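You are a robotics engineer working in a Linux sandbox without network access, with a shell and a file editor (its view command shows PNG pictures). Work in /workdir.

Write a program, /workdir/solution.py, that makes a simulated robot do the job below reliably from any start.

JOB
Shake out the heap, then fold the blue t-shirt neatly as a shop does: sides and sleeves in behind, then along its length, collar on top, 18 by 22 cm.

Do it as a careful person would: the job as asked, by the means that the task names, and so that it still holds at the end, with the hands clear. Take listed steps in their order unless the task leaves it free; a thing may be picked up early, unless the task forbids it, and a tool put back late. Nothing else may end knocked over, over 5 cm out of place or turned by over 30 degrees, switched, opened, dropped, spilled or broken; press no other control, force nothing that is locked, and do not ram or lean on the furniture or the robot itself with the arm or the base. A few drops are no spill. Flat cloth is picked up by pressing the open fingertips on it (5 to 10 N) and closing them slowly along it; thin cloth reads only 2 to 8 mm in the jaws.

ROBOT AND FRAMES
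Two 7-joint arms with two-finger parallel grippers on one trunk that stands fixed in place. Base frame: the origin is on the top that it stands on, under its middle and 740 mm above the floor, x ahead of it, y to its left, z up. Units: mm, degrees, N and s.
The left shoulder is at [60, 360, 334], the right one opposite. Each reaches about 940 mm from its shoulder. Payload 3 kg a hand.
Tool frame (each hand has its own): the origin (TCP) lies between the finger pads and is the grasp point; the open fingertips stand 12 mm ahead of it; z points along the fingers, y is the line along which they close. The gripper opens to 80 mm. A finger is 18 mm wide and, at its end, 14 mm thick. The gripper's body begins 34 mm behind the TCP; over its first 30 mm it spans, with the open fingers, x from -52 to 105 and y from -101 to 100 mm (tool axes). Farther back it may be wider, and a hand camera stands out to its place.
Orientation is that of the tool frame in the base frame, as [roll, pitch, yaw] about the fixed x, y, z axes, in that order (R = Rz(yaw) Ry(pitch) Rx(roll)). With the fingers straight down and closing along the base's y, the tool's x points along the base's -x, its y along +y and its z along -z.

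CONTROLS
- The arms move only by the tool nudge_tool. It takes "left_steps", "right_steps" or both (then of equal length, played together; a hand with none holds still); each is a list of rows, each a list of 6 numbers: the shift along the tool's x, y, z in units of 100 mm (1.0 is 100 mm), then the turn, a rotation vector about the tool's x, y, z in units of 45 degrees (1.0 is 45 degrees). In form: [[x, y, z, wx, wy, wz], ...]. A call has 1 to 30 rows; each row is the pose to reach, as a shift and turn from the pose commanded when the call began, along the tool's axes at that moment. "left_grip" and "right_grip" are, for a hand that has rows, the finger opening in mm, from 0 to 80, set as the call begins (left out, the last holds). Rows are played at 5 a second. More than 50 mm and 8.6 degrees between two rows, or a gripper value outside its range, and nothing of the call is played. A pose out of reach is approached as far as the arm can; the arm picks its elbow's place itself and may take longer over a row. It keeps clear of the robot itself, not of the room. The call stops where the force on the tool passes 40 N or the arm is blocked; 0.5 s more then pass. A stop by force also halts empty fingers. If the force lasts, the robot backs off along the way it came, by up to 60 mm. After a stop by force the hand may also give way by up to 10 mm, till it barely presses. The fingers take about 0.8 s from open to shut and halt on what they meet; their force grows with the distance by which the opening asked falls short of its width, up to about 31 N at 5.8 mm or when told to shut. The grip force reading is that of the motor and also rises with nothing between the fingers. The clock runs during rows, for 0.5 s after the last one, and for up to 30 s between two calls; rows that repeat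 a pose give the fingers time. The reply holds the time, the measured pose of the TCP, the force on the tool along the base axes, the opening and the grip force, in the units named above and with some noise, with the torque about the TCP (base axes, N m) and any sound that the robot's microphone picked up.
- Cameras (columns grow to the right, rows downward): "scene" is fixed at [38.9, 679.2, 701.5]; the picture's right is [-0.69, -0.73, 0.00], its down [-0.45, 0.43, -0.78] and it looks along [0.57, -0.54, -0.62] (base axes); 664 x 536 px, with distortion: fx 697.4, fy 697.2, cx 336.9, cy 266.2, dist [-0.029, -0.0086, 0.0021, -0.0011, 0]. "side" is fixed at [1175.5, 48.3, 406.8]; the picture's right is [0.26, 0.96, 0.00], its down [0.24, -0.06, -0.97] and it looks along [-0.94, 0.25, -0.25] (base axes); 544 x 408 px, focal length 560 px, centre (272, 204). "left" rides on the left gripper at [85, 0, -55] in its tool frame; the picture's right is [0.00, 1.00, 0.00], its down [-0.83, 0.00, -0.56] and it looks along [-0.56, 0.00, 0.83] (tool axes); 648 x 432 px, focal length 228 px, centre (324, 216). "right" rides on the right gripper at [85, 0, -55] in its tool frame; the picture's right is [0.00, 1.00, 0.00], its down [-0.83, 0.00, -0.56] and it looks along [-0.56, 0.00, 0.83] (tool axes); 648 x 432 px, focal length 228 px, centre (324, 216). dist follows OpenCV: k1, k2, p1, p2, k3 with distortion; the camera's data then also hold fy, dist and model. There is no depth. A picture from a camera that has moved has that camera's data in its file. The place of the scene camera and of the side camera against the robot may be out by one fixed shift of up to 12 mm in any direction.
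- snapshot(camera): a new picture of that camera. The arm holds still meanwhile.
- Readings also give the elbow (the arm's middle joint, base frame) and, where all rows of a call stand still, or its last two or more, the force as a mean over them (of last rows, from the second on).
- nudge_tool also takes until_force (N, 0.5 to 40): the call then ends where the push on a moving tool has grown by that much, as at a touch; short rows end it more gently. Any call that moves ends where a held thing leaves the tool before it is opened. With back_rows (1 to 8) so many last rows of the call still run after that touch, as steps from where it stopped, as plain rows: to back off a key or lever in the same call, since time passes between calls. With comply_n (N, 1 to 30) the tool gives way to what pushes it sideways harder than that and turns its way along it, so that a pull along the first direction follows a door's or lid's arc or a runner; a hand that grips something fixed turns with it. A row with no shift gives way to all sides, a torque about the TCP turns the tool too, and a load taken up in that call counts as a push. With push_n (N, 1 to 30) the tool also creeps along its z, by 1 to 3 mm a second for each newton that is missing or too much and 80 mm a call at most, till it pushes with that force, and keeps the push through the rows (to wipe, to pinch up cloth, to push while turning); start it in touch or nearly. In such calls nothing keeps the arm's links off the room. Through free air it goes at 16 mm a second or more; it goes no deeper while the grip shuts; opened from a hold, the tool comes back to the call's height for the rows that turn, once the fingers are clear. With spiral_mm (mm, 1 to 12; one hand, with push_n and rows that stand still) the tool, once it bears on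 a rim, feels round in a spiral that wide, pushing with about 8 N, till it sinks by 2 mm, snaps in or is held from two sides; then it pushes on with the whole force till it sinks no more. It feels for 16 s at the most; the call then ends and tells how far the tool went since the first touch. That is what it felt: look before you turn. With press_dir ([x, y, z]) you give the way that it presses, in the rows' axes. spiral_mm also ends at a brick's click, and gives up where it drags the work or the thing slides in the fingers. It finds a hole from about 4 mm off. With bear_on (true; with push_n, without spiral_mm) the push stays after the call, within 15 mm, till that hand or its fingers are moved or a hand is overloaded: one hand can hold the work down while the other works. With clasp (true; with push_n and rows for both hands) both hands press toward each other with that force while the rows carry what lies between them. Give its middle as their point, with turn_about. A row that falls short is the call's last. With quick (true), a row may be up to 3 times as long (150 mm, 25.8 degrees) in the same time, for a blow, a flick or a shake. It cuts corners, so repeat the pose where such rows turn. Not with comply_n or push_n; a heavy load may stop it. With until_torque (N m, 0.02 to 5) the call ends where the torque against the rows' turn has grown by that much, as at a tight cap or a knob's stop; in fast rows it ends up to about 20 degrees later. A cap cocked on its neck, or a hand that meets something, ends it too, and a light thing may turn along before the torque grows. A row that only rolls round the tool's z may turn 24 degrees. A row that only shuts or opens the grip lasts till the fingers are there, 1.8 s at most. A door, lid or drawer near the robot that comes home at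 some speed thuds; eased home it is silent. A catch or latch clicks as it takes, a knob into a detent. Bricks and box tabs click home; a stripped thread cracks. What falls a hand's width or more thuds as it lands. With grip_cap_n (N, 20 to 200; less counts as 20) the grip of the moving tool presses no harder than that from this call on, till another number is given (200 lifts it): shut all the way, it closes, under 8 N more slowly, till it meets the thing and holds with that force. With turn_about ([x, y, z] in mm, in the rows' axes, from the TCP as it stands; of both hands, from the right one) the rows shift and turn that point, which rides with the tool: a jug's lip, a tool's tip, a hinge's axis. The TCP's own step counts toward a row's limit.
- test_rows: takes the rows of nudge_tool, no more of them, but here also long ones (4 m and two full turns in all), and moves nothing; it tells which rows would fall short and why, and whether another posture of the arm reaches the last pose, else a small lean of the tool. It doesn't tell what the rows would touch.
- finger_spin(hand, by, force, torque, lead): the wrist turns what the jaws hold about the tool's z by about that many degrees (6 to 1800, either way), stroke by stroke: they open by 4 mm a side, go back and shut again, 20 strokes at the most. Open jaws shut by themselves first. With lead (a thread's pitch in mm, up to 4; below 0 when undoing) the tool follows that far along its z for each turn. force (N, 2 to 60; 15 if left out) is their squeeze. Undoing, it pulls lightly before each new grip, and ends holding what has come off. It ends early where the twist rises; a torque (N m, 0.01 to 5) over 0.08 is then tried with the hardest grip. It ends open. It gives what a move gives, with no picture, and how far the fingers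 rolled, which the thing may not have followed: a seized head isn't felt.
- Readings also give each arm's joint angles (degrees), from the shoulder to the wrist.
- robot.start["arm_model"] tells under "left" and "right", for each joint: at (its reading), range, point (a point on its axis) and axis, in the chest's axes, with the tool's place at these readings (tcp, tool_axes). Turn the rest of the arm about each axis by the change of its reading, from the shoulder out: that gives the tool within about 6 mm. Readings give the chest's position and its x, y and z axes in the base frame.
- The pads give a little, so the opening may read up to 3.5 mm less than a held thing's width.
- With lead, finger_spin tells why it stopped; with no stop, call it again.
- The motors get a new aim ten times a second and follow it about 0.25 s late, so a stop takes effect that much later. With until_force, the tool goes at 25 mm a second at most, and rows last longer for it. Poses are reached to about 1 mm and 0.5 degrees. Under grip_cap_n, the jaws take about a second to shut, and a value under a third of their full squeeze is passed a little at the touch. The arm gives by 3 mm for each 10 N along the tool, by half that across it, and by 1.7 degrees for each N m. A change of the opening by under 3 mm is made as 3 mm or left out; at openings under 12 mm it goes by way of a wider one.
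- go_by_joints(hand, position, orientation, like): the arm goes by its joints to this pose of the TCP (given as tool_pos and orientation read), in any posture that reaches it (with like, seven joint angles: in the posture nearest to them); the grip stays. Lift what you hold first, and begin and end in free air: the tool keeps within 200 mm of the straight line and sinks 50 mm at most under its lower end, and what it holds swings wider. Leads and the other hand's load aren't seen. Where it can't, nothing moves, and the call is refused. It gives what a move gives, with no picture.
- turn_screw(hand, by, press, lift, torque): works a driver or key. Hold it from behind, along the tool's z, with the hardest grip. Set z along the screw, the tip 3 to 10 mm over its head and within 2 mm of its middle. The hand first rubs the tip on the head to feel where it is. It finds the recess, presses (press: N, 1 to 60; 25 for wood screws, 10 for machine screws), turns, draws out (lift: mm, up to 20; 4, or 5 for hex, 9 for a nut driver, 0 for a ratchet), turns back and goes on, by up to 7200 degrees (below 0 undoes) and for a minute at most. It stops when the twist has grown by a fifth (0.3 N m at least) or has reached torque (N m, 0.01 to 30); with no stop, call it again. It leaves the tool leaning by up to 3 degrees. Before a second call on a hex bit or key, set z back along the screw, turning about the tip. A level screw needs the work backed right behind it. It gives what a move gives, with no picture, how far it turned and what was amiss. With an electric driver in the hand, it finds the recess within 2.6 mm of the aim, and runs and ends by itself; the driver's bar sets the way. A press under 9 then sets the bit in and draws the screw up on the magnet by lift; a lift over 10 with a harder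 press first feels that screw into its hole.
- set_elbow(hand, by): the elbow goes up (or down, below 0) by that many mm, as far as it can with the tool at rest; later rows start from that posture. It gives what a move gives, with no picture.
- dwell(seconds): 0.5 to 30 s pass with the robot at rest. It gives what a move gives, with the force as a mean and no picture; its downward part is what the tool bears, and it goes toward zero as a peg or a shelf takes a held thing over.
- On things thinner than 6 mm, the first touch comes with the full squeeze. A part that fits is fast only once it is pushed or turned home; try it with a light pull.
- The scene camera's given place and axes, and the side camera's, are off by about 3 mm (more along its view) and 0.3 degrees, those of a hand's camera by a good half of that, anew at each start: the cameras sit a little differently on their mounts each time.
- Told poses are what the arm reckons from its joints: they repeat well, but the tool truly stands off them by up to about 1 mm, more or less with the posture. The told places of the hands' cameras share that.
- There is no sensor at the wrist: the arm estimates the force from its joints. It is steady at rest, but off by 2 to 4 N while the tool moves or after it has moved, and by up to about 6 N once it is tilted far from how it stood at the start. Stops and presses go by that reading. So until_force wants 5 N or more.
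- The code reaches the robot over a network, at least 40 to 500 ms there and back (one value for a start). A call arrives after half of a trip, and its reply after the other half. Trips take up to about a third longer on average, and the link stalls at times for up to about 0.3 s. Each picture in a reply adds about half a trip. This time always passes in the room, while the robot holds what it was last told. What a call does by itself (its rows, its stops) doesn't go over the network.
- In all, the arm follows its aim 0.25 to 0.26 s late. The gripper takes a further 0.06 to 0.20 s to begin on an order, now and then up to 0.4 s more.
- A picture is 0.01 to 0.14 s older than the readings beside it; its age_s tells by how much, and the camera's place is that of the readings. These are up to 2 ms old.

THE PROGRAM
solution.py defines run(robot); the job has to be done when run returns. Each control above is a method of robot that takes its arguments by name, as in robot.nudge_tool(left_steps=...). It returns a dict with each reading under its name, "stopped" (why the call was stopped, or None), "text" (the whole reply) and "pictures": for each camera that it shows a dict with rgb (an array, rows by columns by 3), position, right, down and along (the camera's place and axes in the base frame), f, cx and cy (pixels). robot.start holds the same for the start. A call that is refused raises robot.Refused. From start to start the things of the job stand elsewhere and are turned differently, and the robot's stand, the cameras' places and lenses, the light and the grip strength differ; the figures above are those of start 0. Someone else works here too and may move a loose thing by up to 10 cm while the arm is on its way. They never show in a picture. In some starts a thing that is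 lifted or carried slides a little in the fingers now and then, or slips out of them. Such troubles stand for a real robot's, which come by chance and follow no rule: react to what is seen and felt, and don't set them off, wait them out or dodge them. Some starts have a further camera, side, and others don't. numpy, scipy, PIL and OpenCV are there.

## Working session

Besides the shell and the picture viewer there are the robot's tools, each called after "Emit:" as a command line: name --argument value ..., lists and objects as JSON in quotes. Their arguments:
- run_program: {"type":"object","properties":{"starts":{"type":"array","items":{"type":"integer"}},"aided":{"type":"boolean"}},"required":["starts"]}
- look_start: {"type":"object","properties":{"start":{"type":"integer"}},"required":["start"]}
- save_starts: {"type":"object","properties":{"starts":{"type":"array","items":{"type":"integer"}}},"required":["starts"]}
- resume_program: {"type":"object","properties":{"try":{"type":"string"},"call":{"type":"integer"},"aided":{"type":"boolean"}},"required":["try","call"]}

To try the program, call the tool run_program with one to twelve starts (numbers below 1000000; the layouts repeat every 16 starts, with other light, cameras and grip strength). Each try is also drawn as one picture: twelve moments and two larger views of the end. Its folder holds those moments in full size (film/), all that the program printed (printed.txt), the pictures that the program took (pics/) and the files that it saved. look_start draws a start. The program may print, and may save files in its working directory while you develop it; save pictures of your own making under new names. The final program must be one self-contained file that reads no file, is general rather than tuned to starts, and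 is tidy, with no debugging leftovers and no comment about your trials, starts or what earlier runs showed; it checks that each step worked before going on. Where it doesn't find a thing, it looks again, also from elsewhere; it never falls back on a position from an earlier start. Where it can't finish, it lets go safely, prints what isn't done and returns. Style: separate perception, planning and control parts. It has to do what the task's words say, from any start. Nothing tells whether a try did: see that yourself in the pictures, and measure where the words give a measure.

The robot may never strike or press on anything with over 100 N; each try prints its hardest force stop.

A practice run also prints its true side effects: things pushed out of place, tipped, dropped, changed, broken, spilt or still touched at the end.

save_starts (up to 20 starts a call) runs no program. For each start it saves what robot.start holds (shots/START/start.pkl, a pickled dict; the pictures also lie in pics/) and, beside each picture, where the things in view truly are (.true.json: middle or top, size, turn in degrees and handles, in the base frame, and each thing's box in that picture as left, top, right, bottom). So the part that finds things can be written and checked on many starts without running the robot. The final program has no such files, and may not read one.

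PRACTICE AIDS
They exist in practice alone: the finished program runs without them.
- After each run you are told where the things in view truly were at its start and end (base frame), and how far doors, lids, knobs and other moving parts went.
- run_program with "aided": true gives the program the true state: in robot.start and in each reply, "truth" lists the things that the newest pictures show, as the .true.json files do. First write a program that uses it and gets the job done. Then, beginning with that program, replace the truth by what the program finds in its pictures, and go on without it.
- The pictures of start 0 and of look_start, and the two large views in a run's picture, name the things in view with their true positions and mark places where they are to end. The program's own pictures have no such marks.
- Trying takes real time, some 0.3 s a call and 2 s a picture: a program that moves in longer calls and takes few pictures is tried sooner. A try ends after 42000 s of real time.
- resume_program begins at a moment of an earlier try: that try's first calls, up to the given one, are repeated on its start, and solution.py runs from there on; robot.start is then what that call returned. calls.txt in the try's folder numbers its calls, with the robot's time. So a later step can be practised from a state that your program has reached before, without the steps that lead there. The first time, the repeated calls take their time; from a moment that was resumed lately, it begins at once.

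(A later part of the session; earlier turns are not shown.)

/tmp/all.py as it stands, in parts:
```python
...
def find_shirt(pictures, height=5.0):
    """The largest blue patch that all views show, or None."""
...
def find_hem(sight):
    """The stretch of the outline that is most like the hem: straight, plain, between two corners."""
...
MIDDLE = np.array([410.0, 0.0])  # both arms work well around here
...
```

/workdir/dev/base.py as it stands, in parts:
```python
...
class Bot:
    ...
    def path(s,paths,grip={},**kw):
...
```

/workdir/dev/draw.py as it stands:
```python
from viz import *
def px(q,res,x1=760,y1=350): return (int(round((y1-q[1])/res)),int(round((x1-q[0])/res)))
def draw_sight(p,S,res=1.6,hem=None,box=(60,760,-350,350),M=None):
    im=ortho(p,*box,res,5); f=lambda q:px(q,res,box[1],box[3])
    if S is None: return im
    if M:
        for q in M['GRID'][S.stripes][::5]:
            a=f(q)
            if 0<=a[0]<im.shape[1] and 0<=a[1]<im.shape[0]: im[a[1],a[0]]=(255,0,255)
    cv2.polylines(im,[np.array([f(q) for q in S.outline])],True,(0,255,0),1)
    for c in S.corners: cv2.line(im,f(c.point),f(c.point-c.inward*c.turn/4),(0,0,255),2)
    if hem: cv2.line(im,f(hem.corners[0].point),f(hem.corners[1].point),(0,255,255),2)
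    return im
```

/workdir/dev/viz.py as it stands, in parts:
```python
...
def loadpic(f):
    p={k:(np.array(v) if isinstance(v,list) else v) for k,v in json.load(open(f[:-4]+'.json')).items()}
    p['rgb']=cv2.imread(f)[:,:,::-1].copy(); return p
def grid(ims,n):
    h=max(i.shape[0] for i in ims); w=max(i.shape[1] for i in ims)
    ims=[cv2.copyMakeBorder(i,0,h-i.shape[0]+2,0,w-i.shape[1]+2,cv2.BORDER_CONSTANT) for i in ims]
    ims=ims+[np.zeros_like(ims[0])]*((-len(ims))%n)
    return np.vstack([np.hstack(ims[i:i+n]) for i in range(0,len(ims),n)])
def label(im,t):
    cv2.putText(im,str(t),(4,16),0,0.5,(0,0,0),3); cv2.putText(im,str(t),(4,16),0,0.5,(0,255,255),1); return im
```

Emit:
run_program --starts '[51,50,57,58,61,56]' --aided true

```text
start 51: the program ran to its end; ended at 420 s after 177 calls; force stops 0; side effects: none; picture: runs/008_start51/film.png
truly, at the start (base frame, mm): blue t-shirt middle [426.0, -4.0, 32.0], its own corners (two of the hem, then the upper outer ends) [[505.0, -15.0, 1.0], [432.0, -9.0, 1.0], [397.0, 102.0, 1.0], [465.0, -90.0, 1.0]], the middle of its top edge [348.0, 34.0, 5.0], 20% lying open
truly, at the end (base frame, mm): blue t-shirt middle [425.0, 127.0, 22.0], its own corners (two of the hem, then the upper outer ends) [[278.0, 157.0, 2.0], [383.0, 132.0, 59.0], [389.0, 129.0, 31.0], [494.0, 61.0, 11.0]], the middle of its top edge [505.0, 115.0, 38.0], 24% lying open
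Shaking the heap out by two corners
Shaking the shirt out by its hem
Folding a side in
Folding a side in
Folding the collar end over
The folded shirt measures 169 by 195 mm
Not right yet: wrong length
Shaking the heap out by two corners
Setback: an arm fell short of its aim
Shaking the heap out by two corners
Setback: the shirt has been moved
Shaking the heap out by two corners
Setback: the shirt has been moved
Shaking the heap out by two corners
Setback: the shirt has been moved
Shaking the heap out by two corners
Setback: the shirt has been moved
Shaking the heap out by two corners
Setback: the shirt has been moved
Shaking the heap out by two corners
Setback: the shirt has been moved
Shaking the heap out by two corners
Setback: the shirt has been moved
Shaking the heap out by two corners
Setback: the shirt has been moved
Shaking the heap out by two corners
Setback: the shirt has been moved
Shaking the heap out by two corners
Setback: the shirt has been moved
Shaking the heap out by two corners
Setback: the shirt has been moved
The shirt is not folded as asked: the shirt could not be laid flat

start 50: the program ran to its end; ended at 56 s after 33 calls; force stops 0; side effects: none; picture: runs/008_start50/film.png
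truly, at the start (base frame, mm): blue t-shirt middle [324.0, -15.0, 32.0], its own corners (two of the hem, then the upper outer ends) [[396.0, -48.0, 1.0], [328.0, -22.0, 1.0], [326.0, 95.0, 1.0], [337.0, -109.0, 1.0]], the middle of its top edge [260.0, 43.0, 5.0], 20% lying open
truly, at the end (base frame, mm): blue t-shirt middle [437.0, 9.0, 6.0], its own corners (two of the hem, then the upper outer ends) [[194.0, 18.0, 2.0], [407.0, 235.0, 2.0], [639.0, 128.0, 19.0], [337.0, -201.0, 8.0]], the middle of its top edge [429.0, 18.0, 6.0], 67% lying open
Shaking the heap out by two corners
Setback: an arm fell short of its aim
Not right yet: an arm fell short of its aim
Not right yet: an arm fell short of its aim
Not right yet: an arm fell short of its aim
Not right yet: an arm fell short of its aim
The shirt is not folded as asked: an arm fell short of its aim

start 57: the program ran to its end; ended at 347 s after 161 calls; force stops 0; side effects: none; picture: runs/008_start57/film.png
truly, at the start (base frame, mm): blue t-shirt middle [299.0, 9.0, 32.0], its own corners (two of the hem, then the upper outer ends) [[378.0, 14.0, 1.0], [306.0, 5.0, 1.0], [249.0, 107.0, 1.0], [355.0, -68.0, 1.0]], the middle of its top edge [215.0, 30.0, 5.0], 21% lying open
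truly, at the end (base frame, mm): blue t-shirt middle [357.0, 246.0, 18.0], its own corners (two of the hem, then the upper outer ends) [[493.0, 192.0, 3.0], [303.0, 208.0, 40.0], [131.0, 208.0, 9.0], [470.0, 221.0, 11.0]], the middle of its top edge [341.0, 297.0, 2.0], 28% lying open
Shaking the heap out by two corners
Shaking the shirt out by its hem
Not right yet: an arm fell short of its aim
Shaking the shirt out by its hem
Setback: an arm fell short of its aim
Shaking the heap out by two corners
Setback: stopped in row 1 (left hand): the arm was blocked (arm near the other arm); the commanded pose is now the measured one
Shaking the heap out by two corners
Setback: an arm fell short of its aim
Shaking the heap out by two corners
Setback: stopped in row 3 (right hand): the arm was blocked (arm near the robot's body); the commanded pose is now the measured one
Shaking the heap out by two corners
Setback: an arm fell short of its aim
Shaking the heap out by two corners
Setback: an arm fell short of its aim
Shaking the heap out by two corners
Setback: an arm fell short of its aim
Shaking the heap out by two corners
Setback: an arm fell short of its aim
Shaking the heap out by two corners
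Setback: an arm fell short of its aim
Shaking the heap out by two corners
Setback: an arm fell short of its aim
Shaking the heap out by two corners
Setback: an arm fell short of its aim
Shaking the heap out by two corners
Setback: an arm fell short of its aim
The shirt is not folded as asked: the shirt could not be laid flat

start 58: the program ran to its end; ended at 520 s after 261 calls; force stops 1, the hardest at 64 N; side effects: none; picture: runs/008_start58/film.png
truly, at the start (base frame, mm): blue t-shirt middle [488.0, 458.0, 32.0], its own corners (two of the hem, then the upper outer ends) [[566.0, 476.0, 1.0], [496.0, 456.0, 1.0], [424.0, 548.0, 1.0], [555.0, 391.0, 1.0]], the middle of its top edge [402.0, 468.0, 5.0], 20% lying open
truly, at the end (base frame, mm): blue t-shirt middle [544.0, 24.0, 15.0], its own corners (two of the hem, then the upper outer ends) [[606.0, 33.0, 19.0], [626.0, -10.0, 10.0], [571.0, 4.0, 20.0], [538.0, 102.0, 19.0]], the middle of its top edge [661.0, 16.0, 2.0], 25% lying open
Drawing a corner within reach of both hands
Shaking the heap out by two corners
Shaking the shirt out by its hem
Folding a side in
Folding a side in
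Folding the collar end over
Setback: an arm fell short of its aim
The folded shirt measures 172 by 191 mm
Not right yet: wrong length
Drawing a corner within reach of both hands
Shaking the heap out by two corners
Shaking the heap out by two corners
Shaking the heap out by two corners
Shaking the heap out by two corners
Setback: the cloth slipped out of the fingers
Shaking the heap out by two corners
Shaking the shirt out by its hem
Not flat yet: body not spread, shoulders not spread, sleeve underneath
Shaking the shirt out by its hem
Folding a side in
Folding a side in
Folding the collar end over
The folded shirt measures 174 by 221 mm
The shirt is folded

start 61: the program ran to its end; ended at 183 s after 76 calls; force stops 1, the hardest at 52 N; side effects: none; picture: runs/008_start61/film.png
truly, at the start (base frame, mm): blue t-shirt middle [401.0, 220.0, 32.0], its own corners (two of the hem, then the upper outer ends) [[480.0, 228.0, 1.0], [408.0, 216.0, 1.0], [348.0, 316.0, 1.0], [459.0, 145.0, 1.0]], the middle of its top edge [317.0, 239.0, 5.0], 21% lying open
truly, at the end (base frame, mm): blue t-shirt middle [395.0, 268.0, 15.0], its own corners (two of the hem, then the upper outer ends) [[415.0, 354.0, 7.0], [472.0, 335.0, 8.0], [479.0, 214.0, 12.0], [348.0, 289.0, 19.0]], the middle of its top edge [449.0, 365.0, 2.0], 26% lying open
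Shaking the heap out by two corners
Shaking the shirt out by its hem
Folding a side in
Folding a side in
Folding the collar end over
The folded shirt measures 186 by 217 mm
The shirt is folded

start 56: the program ran to its end; ended at 687 s after 317 calls; force stops 0; side effects: none; picture: runs/008_start56/film.png
truly, at the start (base frame, mm): blue t-shirt middle [213.0, -31.0, 32.0], its own corners (two of the hem, then the upper outer ends) [[137.0, -53.0, 1.0], [205.0, -29.0, 1.0], [283.0, -117.0, 1.0], [143.0, 32.0, 1.0]], the middle of its top edge [300.0, -35.0, 5.0], 21% lying open
truly, at the end (base frame, mm): blue t-shirt middle [538.0, 12.0, 17.0], its own corners (two of the hem, then the upper outer ends) [[610.0, 27.0, 16.0], [610.0, -12.0, 8.0], [535.0, -78.0, 16.0], [584.0, 79.0, 15.0]], the middle of its top edge [585.0, 6.0, 40.0], 23% lying open
Drawing a corner within reach of both hands
Drawing a corner within reach of both hands
Shaking the heap out by two corners
Shaking the shirt out by its hem
Folding a side in
Folding a side in
Folding the collar end over
Setback: an arm fell short of its aim
Folding the collar end over
The folded shirt measures 184 by 205 mm
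Not right yet: not square
Shaking the heap out by two corners
Setback: an arm fell short of its aim
Shaking the heap out by two corners
Shaking the heap out by two corners
Shaking the heap out by two corners
Shaking the heap out by two corners
Shaking the heap out by two corners
Shaking the heap out by two corners
Shaking the shirt out by its hem
Not flat yet: wrong length, shoulders not spread
Shaking the shirt out by its hem
Folding a side in
Folding a side in
Folding the collar end over
The folded shirt measures 174 by 202 mm
The shirt is folded
```

```bash
cd /workdir/runs; cut -c1-230 008_start61/log.txt; ls 008_start61/pics | tr '\n' ' '
```

```text
1 t3.0 w34769 l=11 r=11 L[430, 200, 621] F[-1, -1, 0] g80.0 R[430, -201, 620] F[2, 0, 2] g80.0  | [[480, 228, 1], [408, 216, 1], [348, 316, 1], [459, 145, 1]] [317, 239, 5] 0.21 111.0
2 tNone w34771 camera=left  | [[480, 228, 1], [408, 216, 1], [348, 316, 1], [459, 145, 1]] [317, 239, 5] 0.21 111.0
3 tNone w34773 camera=right  | [[480, 228, 1], [408, 216, 1], [348, 316, 1], [459, 145, 1]] [317, 239, 5] 0.21 111.0
4 t21.1 w34832 l=7 r=7 L[450, 370, 519] F[0, -2, 1] g80.0 R[450, 73, 520] F[2, -1, 1] g80.0  | [[480, 228, 1], [408, 216, 1], [348, 316, 1], [459, 145, 1]] [317, 239, 5] 0.21 111.0
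5 tNone w34835 camera=left  | [[480, 228, 1], [408, 216, 1], [348, 316, 1], [459, 145, 1]] [317, 239, 5] 0.21 111.0
6 tNone w34837 camera=right  | [[480, 228, 1], [408, 216, 1], [348, 316, 1], [459, 145, 1]] [317, 239, 5] 0.21 111.0
## Shaking the heap out by two corners
7 t27.8 w34854 l=16 lgrip=40 r=16 rgrip=40 L[347, 317, 150] F[1, -1, 1] g39.9 R[467, 135, 151] F[2, 0, 2] g39.9  | [[480, 228, 1], [408, 216, 1], [348, 316, 1], [459, 145, 1]] [317, 239, 5] 0.21 111.0
8 tNone w34856 camera=left  | [[480, 228, 1], [408, 216, 1], [348, 316, 1], [459, 145, 1]] [317, 239, 5] 0.21 111.0
9 tNone w34859 camera=right  | [[480, 228, 1], [408, 216, 1], [348, 316, 1], [459, 145, 1]] [317, 239, 5] 0.21 111.0
10 t30.7 w34878 l=6 lgrip=40 r=6 rgrip=40 L[347, 317, 27] F[-1, -1, 0] g39.9 R[467, 135, 27] F[2, 0, 0] g39.9  | [[480, 228, 2], [408, 216, 1], [348, 315, 1], [459, 145, 1]] [317, 239, 5] 0.21 105.0
11 t32.3 w34926 push_n=8.0 l=4 r=4 L[347, 320, 22] F[-1, -2, 0] g39.9 R[466, 137, 17] F[2, 1, 2] g39.9  | [[480, 228, 2], [408, 216, 1], [348, 315, 1], [459, 145, 1]] [317, 239, 5] 0.21 104.0
12 t35.8 w35053 push_n=8.0 l=1 lgrip=0 r=1 rgrip=0 L[347, 322, 16] F[-1, -4, 16] g2.7 R[466, 138, 15] F[2, 1, 0] g3.4 STOP stopped in row 1 (left hand): the force on the tool passed its limit a | [[480, 227, 1], [408, 216, 1], [34
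13 t40.5 w35182 l=16 r=16 L[264, 109, 470] F[0, 0, 0] g2.7 R[265, -107, 470] F[0, 2, -1] g3.4  | [[217, -85, 140], [280, 102, 153], [250, 109, 440], [265, -97, 464]] [169, 17, 279] 0.21 473.0
14 t48.0 w35324 until_force=5.5 l=9 r=9 L[264, 268, 469] F[0, -4, 1] g2.7 R[266, -266, 470] F[3, 3, 1] g3.4 STOP stopped in row 9 (right hand): the force on the tool changed by as muc | [[265, -134, 192], [285, 146, 204], [251, 24
15 t49.0 w35342 l=1 r=1 L[265, 255, 469] F[-1, -2, 1] g2.7 R[265, -255, 469] F[4, 0, 0] g3.4  | [[269, -134, 177], [274, 152, 190], [251, 237, 451], [266, -244, 463]] [263, -8, 377] 0.14 473.0
16 t52.1 w35399 quick=True l=8 r=8 L[264, 256, 399] F[1, -1, 0] g2.7 R[265, -255, 399] F[2, 1, 1] g3.4  | [[268, -142, 104], [281, 154, 117], [250, 238, 381], [265, -244, 393]] [262, -9, 307] 0.14 403.0
17 t55.9 w35473 l=15 r=15 L[540, 254, 27] F[0, -2, 1] g2.7 R[538, -256, 26] F[1, 0, 0] g3.4  | [[290, -141, 2], [299, 145, 3], [526, 235, 17], [538, -245, 20]] [464, -10, 6] 0.64 36.0
18 t57.3 w35498 l=1 lgrip=32 r=1 rgrip=32 L[540, 254, 27] F[0, 0, 1] g31.7 R[539, -257, 26] F[1, 0, 0] g32.3  | [[288, -142, 2], [293, 149, 2], [516, 238, 7], [558, -209, 8]] [462, 7, 6] 0.66 26.0
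19 t58.8 w35511 l=3 r=3 L[540, 255, 151] F[1, -2, 2] g31.7 R[539, -255, 151] F[4, 0, 0] g32.3  | [[288, -142, 2], [293, 149, 2], [517, 238, 8], [558, -209, 8]] [462, 7, 6] 0.66 26.0
20 t62.1 w35520 l=12 r=12 L[460, 150, 520] F[1, -1, 0] g31.7 R[460, -150, 520] F[1, 0, 0] g32.3  | [[288, -142, 2], [293, 149, 2], [517, 238, 8], [558, -209, 8]] [462, 7, 6] 0.66 26.0
21 tNone w35523 camera=left  | [[288, -142, 2], [293, 149, 2], [517, 238, 8], [558, -209, 8]] [462, 7, 6] 0.66 26.0
22 tNone w35524 camera=right  | [[288, -142, 2], [293, 149, 2], [517, 238, 8], [558, -209, 8]] [462, 7, 6] 0.66 26.0
## Shaking the shirt out by its hem
23 t68.9 w35540 l=22 lgrip=40 r=22 rgrip=40 L[310, 143, 166] F[0, 0, 0] g39.7 R[308, -134, 166] F[0, 0, 1] g40.3  | [[288, -142, 2], [293, 149, 2], [517, 238, 8], [558, -209, 8]] [462, 7, 6] 0.66 26.0
24 t69.9 w35544 l=1 lgrip=40 r=1 rgrip=40 L[303, 143, 150] F[0, -1, 2] g39.7 R[302, -134, 150] F[3, 1, 2] g40.3  | [[288, -142, 2], [293, 149, 2], [517, 238, 8], [558, -209, 8]] [462, 7, 6] 0.66 26.0
25 tNone w35546 camera=left  | [[288, -142, 2], [293, 149, 2], [517, 238, 8], [558, -209, 8]] [462, 7, 6] 0.66 26.0
26 tNone w35549 camera=right  | [[288, -142, 2], [293, 149, 2], [517, 238, 8], [558, -209, 8]] [462, 7, 6] 0.66 26.0
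27 t73.1 w35559 l=5 lgrip=40 r=5 rgrip=40 L[304, 142, 27] F[0, 0, 1] g39.7 R[302, -133, 27] F[3, 1, 0] g40.3  | [[288, -142, 2], [293, 149, 2], [517, 238, 8], [558, -209, 8]] [462, 7, 6] 0.66 26.0
28 t74.7 w35580 push_n=8.0 l=4 r=4 L[304, 142, 22] F[0, 0, 1] g39.7 R[302, -133, 17] F[3, 1, 0] g40.3  | [[286, -147, 2], [293, 149, 2], [517, 238, 8], [558, -209, 8]] [462, 7, 6] 0.66 26.0
29 t80.5 w35687 push_n=8.0 l=1 lgrip=0 r=1 rgrip=0 L[304, 142, 16] F[0, 1, 7] g2.5 R[302, -133, 15] F[-2, 0, 22] g2.9  | [[285, -133, 5], [293, 142, 1], [516, 238, 7], [558, -210, 7]] [462, 7, 6] 0.64 26.0
30 t85.6 w35777 l=20 r=20 L[391, -88, 558] F[0, 0, 1] g2.5 R[138, 20, 558] F[2, -1, -1] g2.7  | [[144, 38, 553], [396, -69, 535], [423, -110, 227], [123, 36, 253]] [248, -81, 165] 0.2 565.0
31 t88.2 w35813 quick=True l=8 r=8 L[391, -88, 488] F[0, 0, 0] g2.5 R[138, 19, 488] F[2, 2, 1] g2.7  | [[144, 37, 483], [396, -69, 464], [416, -72, 157], [122, 22, 178]] [254, -71, 88] 0.18 495.0
32 t94.8 w35897 l=17 r=17 L[552, 295, 25] F[-1, 0, 1] g2.5 R[298, 402, 28] F[3, 0, 1] g2.7  | [[304, 420, 23], [553, 313, 3], [450, 26, 1], [175, 142, 11]] [269, -23, 2] 0.9 38.0
33 t96.2 w35917 l=1 lgrip=32 r=1 rgrip=32 L[552, 295, 25] F[0, -1, 1] g32.5 R[299, 403, 28] F[2, 0, 2] g31.7  | [[292, 427, 2], [554, 313, 2], [450, 26, 1], [175, 142, 11]] [269, -23, 2] 0.9 38.0
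34 t97.6 w35927 l=3 r=3 L[551, 296, 151] F[0, -1, 0] g32.5 R[298, 401, 150] F[2, 0, -1] g31.7  | [[292, 427, 2], [554, 313, 2], [450, 26, 1], [175, 142, 11]] [269, -23, 2] 0.9 38.0
35 t102.8 w35938 l=22 r=22 L[358, 408, 446] F[0, 0, 1] g32.5 R[357, -349, 447] F[1, -1, 0] g31.7  | [[292, 427, 2], [554, 313, 2], [450, 26, 1], [175, 142, 11]] [269, -23, 2] 0.9 38.0
36 t105.6 w35944 l=9 r=9 L[396, 310, 520] F[0, 0, 0] g32.5 R[395, 11, 522] F[1, -1, 0] g31.7  | [[292, 427, 2], [554, 313, 2], [450, 26, 1], [175, 142, 11]] [269, -23, 2] 0.9 38.0
37 tNone w35945 camera=left  | [[292, 427, 2], [554, 313, 2], [450, 26, 1], [175, 142, 11]] [269, -23, 2] 0.9 38.0
38 tNone w35947 camera=right  | [[292, 427, 2], [554, 313, 2], [450, 26, 1], [175, 142, 11]] [269, -23, 2] 0.9 38.0
## Folding a side in
39 t109.5 w35953 l=10 lgrip=40 r=10 rgrip=40 L[546, 296, 150] F[0, -1, 1] g40.5 R[444, -34, 150] F[2, 0, 0] g39.7  | [[292, 427, 2], [554, 313, 2], [450, 26, 1], [175, 142, 11]] [269, -23, 2] 0.9 38.0
40 tNone w35956 camera=left  | [[292, 427, 2], [554, 313, 2], [450, 26, 1], [175, 142, 11]] [269, -23, 2] 0.9 38.0
41 tNone w35958 camera=right  | [[292, 427, 2], [554, 313, 2], [450, 26, 1], [175, 142, 11]] [269, -23, 2] 0.9 38.0
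42 t112.2 w35966 l=5 lgrip=40 r=5 rgrip=40 L[547, 295, 26] F[1, -2, 1] g40.5 R[444, -34, 26] F[3, 0, 0] g39.7  | [[292, 427, 2], [554, 313, 2], [450, 26, 1], [175, 142, 11]] [269, -23, 2] 0.9 38.0
43 t113.8 w35990 push_n=8.0 l=4 r=4 L[547, 295, 20] F[1, -2, 2] g40.5 R[444, -34, 15] F[1, -1, 3] g39.7  | [[292, 427, 2], [554, 313, 2], [450, 26, 1], [175, 142, 11]] [269, -23, 2] 0.9 38.0
44 t116.0 w36026 push_n=8.0 l=1 lgrip=0 r=1 rgrip=0 L[548, 296, 16] F[0, -1, 7] g2.1 R[444, -34, 14] F[1, -1, 8] g3.1  | [[290, 422, 2], [555, 311, 1], [455, 24, 1], [175, 140, 11]] [281, -27, 2] 0.89 36.0
45 t119.2 w36080 l=12 r=12 L[465, 328, 26] F[1, 0, 2] g2.1 R[309, 22, 26] F[2, -1, 2] g3.1  | [[291, 422, 2], [482, 341, 7], [336, 38, 8], [175, 140, 11]] [279, -28, 2] 0.69 40.0
46 t120.5 w36102 l=1 lgrip=32 r=1 rgrip=32 L[465, 328, 26] F[1, 0, 2] g32.1 R[309, 22, 26] F[2, -1, 1] g32.1  | [[291, 422, 3], [483, 342, 8], [340, 37, 11], [175, 140, 11]] [279, -28, 2] 0.69 41.0
47 t121.9 w36118 l=3 r=3 L[465, 328, 151] F[0, 0, 0] g32.1 R[310, 21, 150] F[2, -1, 0] g32.1  | [[291, 422, 3], [483, 342, 8], [339, 37, 10], [175, 140, 11]] [279, -28, 2] 0.69 42.0
48 t124.5 w36124 l=9 r=9 L[398, 318, 519] F[1, -1, 1] g32.1 R[397, 18, 520] F[1, 0, -2] g32.1  | [[291, 422, 3], [483, 342, 8], [339, 37, 10], [175, 140, 11]] [279, -28, 2] 0.69 42.0
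49 tNone w36127 camera=left  | [[291, 422, 3], [483, 342, 8], [339, 37, 10], [175, 140, 11]] [279, -28, 2] 0.69 42.0
50 tNone w36129 camera=right  | [[291, 422, 3], [483, 342, 8], [339, 37, 10], [175, 140, 11]] [279, -28, 2] 0.69 42.0
## Folding a side in
51 t128.8 w36139 l=11 lgrip=40 r=11 rgrip=40 L[294, 406, 150] F[0, -1, 1] g40.1 R[143, 134, 151] F[3, 0, 0] g40.1  | [[291, 422, 3], [483, 342, 8], [339, 37, 10], [175, 140, 11]] [279, -28, 2] 0.69 42.0
52 tNone w36141 camera=left  | [[291, 422, 3], [483, 342, 8], [339, 37, 10], [175, 140, 11]] [279, -28, 2] 0.69 42.0
53 tNone w36143 camera=right  | [[291, 422, 3], [483, 342, 8], [339, 37, 10], [175, 140, 11]] [279, -28, 2] 0.69 42.0
54 t131.5 w36156 l=5 lgrip=40 r=5 rgrip=40 L[295, 407, 27] F[1, 0, 0] g40.1 R[144, 134, 27] F[0, 0, 2] g40.1  | [[291, 422, 3], [483, 342, 8], [339, 37, 10], [176, 140, 10]] [279, -28, 2] 0.69 42.0
55 t133.1 w36182 push_n=8.0 l=4 r=4 L[292, 403, 18] F[0, 0, 0] g40.1 R[144, 133, 21] F[1, 2, 1] g40.1  | [[290, 418, 2], [483, 342, 8], [339, 37, 10], [175, 139, 9]] [279, -28, 2] 0.69 42.0
56 t134.9 w36222 push_n=8.0 l=1 lgrip=0 r=1 rgrip=0 L[292, 403, 17] F[0, 1, 5] g2.3 R[144, 133, 19] F[2, 2, 8] g4.2  | [[298, 409, 1], [475, 347, 8], [335, 39, 10], [164, 144, 7]] [272, -24, 2] 0.69 41.0
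57 t138.2 w36292 l=13 r=13 L[392, 358, 25] F[1, 0, 4] g2.3 R[275, 71, 26] F[1, 0, 3] g4.2  | [[398, 370, 14], [475, 347, 8], [335, 39, 10], [282, 99, 13]] [273, -25, 2] 0.49 41.0
58 t144.0 w36411 l=1 lgrip=32 r=1 rgrip=32 L[392, 358, 26] F[1, 0, 2] g32.3 R[275, 70, 26] F[2, -1, 1] g32.1  | [[398, 374, 27], [475, 347, 8], [335, 39, 10], [282, 99, 15]] [273, -25, 2] 0.49 42.0
59 t145.6 w36435 l=3 r=3 L[394, 359, 150] F[0, 1, 0] g32.3 R[275, 71, 150] F[2, 0, 0] g32.1  | [[409, 370, 16], [475, 347, 8], [335, 39, 10], [282, 100, 14]] [273, -25, 2] 0.49 41.0
60 t148.2 w36443 l=9 r=9 L[365, 335, 520] F[0, 0, 0] g32.3 R[366, 35, 520] F[2, -1, 0] g32.1  | [[409, 370, 16], [475, 347, 8], [335, 39, 10], [282, 100, 14]] [273, -25, 2] 0.49 41.0
61 tNone w36445 camera=left  | [[409, 370, 16], [475, 347, 8], [335, 39, 10], [282, 100, 14]] [273, -25, 2] 0.49 41.0
62 tNone w36447 camera=right  | [[409, 370, 16], [475, 347, 8], [335, 39, 10], [282, 100, 14]] [273, -25, 2] 0.49 41.0
## Folding the collar end over
63 t154.4 w36459 l=22 lgrip=40 r=22 rgrip=40 L[331, -16, 179] F[0, -2, 0] g40.3 R[200, 24, 150] F[3, 0, 0] g40.1  | [[409, 370, 16], [475, 347, 8], [335, 39, 10], [282, 100, 14]] [273, -25, 2] 0.49 41.0
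64 t155.5 w36464 l=1 lgrip=40 r=1 rgrip=40 L[328, -44, 150] F[0, 0, 0] g40.3 R[201, 26, 150] F[3, 0, 0] g40.1  | [[409, 370, 16], [475, 347, 8], [335, 39, 10], [282, 100, 14]] [273, -25, 2] 0.49 41.0
65 tNone w36466 camera=left  | [[409, 370, 16], [475, 347, 8], [335, 39, 10], [282, 100, 14]] [273, -25, 2] 0.49 41.0
66 tNone w36468 camera=right  | [[409, 370, 16], [475, 347, 8], [335, 39, 10], [282, 100, 14]] [273, -25, 2] 0.49 41.0
67 t159.0 w36481 l=5 lgrip=40 r=5 rgrip=40 L[328, -44, 27] F[1, 0, 1] g40.3 R[202, 26, 27] F[3, 1, 0] g40.1  | [[409, 370, 16], [475, 347, 8], [335, 39, 10], [282, 100, 14]] [273, -25, 2] 0.49 41.0
68 t160.6 w36508 push_n=8.0 l=4 r=4 L[326, -42, 20] F[1, 0, 2] g40.3 R[204, 25, 17] F[3, 1, 1] g40.1  | [[409, 370, 16], [475, 347, 8], [335, 39, 10], [282, 100, 14]] [273, -26, 2] 0.49 41.0
69 t163.0 w36559 push_n=8.0 l=1 lgrip=0 r=1 rgrip=0 L[325, -42, 19] F[-1, 0, 11] g1.9 R[204, 27, 14] F[0, -4, 16] g3.6  | [[411, 357, 17], [475, 335, 8], [330, 25, 10], [279, 88, 14]] [271, -25, 4] 0.48 41.0
70 t168.2 w36668 l=22 r=22 L[481, 297, 95] F[0, -1, 0] g1.9 R[348, 345, 92] F[2, 1, 1] g3.6  | [[411, 357, 16], [475, 334, 8], [476, 213, 18], [346, 285, 17]] [420, 304, 77] 0.24 95.0
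71 t169.5 w36702 l=3 r=3 L[490, 314, 42] F[0, -2, 0] g1.9 R[353, 362, 42] F[2, -1, 0] g3.4  | [[415, 355, 7], [474, 335, 8], [479, 215, 13], [348, 291, 18]] [427, 324, 27] 0.24 43.0
72 t175.3 w36822 l=1 lgrip=32 r=1 rgrip=32 L[489, 314, 42] F[0, -2, -1] g31.9 R[353, 362, 41] F[2, 1, 0] g32.3  | [[415, 354, 8], [472, 335, 8], [479, 215, 13], [348, 289, 18]] [430, 319, 32] 0.23 54.0
73 t177.1 w36854 l=4 r=4 L[489, 314, 150] F[-1, -2, -1] g31.9 R[354, 363, 150] F[2, -1, 0] g32.3  | [[415, 354, 7], [472, 335, 8], [479, 214, 12], [348, 289, 19]] [449, 365, 2] 0.26 41.0
74 t181.9 w36872 l=20 r=20 L[438, 408, 521] F[1, 0, 0] g31.9 R[434, 110, 520] F[2, 1, -1] g32.3  | [[415, 354, 7], [472, 335, 8], [479, 214, 12], [348, 289, 19]] [449, 365, 2] 0.26 41.0
75 tNone w36875 camera=left  | [[415, 354, 7], [472, 335, 8], [479, 214, 12], [348, 289, 19]] [449, 365, 2] 0.26 41.0
76 tNone w36877 camera=right  | [[415, 354, 7], [472, 335, 8], [479, 214, 12], [348, 289, 19]] [449, 365, 2] 0.26 41.0
## The folded shirt measures 186 by 217 mm
## The shirt is folded
000_left.json 000_left.png 000_right.json 000_right.png 000_scene.json 000_scene.png 000_side.json 000_side.png 002_left.json 002_left.png 003_right.json 003_right.png 006_left.json 006_left.png 007_right.json 007_right.png 010_left.json 010_left.png 011_right.json 011_right.png 027_left.json 027_left.png 028_right.json 028_right.png 032_left.json 032_left.png 033_right.json 033_right.png 049_left.json 049_left.png 050_right.json 050_right.png 053_left.json 053_left.png 054_right.json 054_right.png 064_left.json 064_left.png 065_right.json 065_right.png 067_left.json 067_left.png 068_right.json 068_right.png 078_left.json 078_left.png 079_right.json 079_right.png 083_left.json 083_left.png 084_right.json 084_right.png 095_left.json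 095_left.png 096_right.json 096_right.png 
```

```bash
cd /workdir/dev
cat > looks.py <<'E'
"""python looks.py RUN starts res ncols [maxn] : ortho views of the look pictures"""
import sys
from draw import *
exec(open('/tmp/all.py').read())
def looks(d):
    out=[]
    for f in sorted(glob.glob(f'{d}/pics/*_left.png')):
        n=int(os.path.basename(f)[:3]); g=f'{d}/pics/{n+1:03d}_right.png'
        if n and os.path.exists(g):
            p=loadpic(f)
            if 560<p['position'][2]<640: out.append((n,[p,loadpic(g)]))
    return out
if __name__=='__main__':
    run=sys.argv[1]; res=float(sys.argv[3]); nc=int(sys.argv[4]); sl=eval('np.s_['+(sys.argv[5] if len(sys.argv)>5 else ':')+']'); half=float(sys.argv[6]) if len(sys.argv)>6 else 290
    ims=[]
    for s in sys.argv[2].split(','):
        for n,P in looks(f'../runs/{run}_start{s}')[sl]:
            S=find_shirt(P); c=S.centre if S else MIDDLE
            ims.append(label(draw_sight(P[0],S,res,find_hem(S) if S else None,(c[0]-half,c[0]+half,c[1]-half,c[1]+half)),f'{s}:{n}'))
    cv2.imwrite('../v/a.png',grid(ims,nc))
E
python looks.py 008 61,51,56,58 1.9 7 :7
```

```text
(no output)
```

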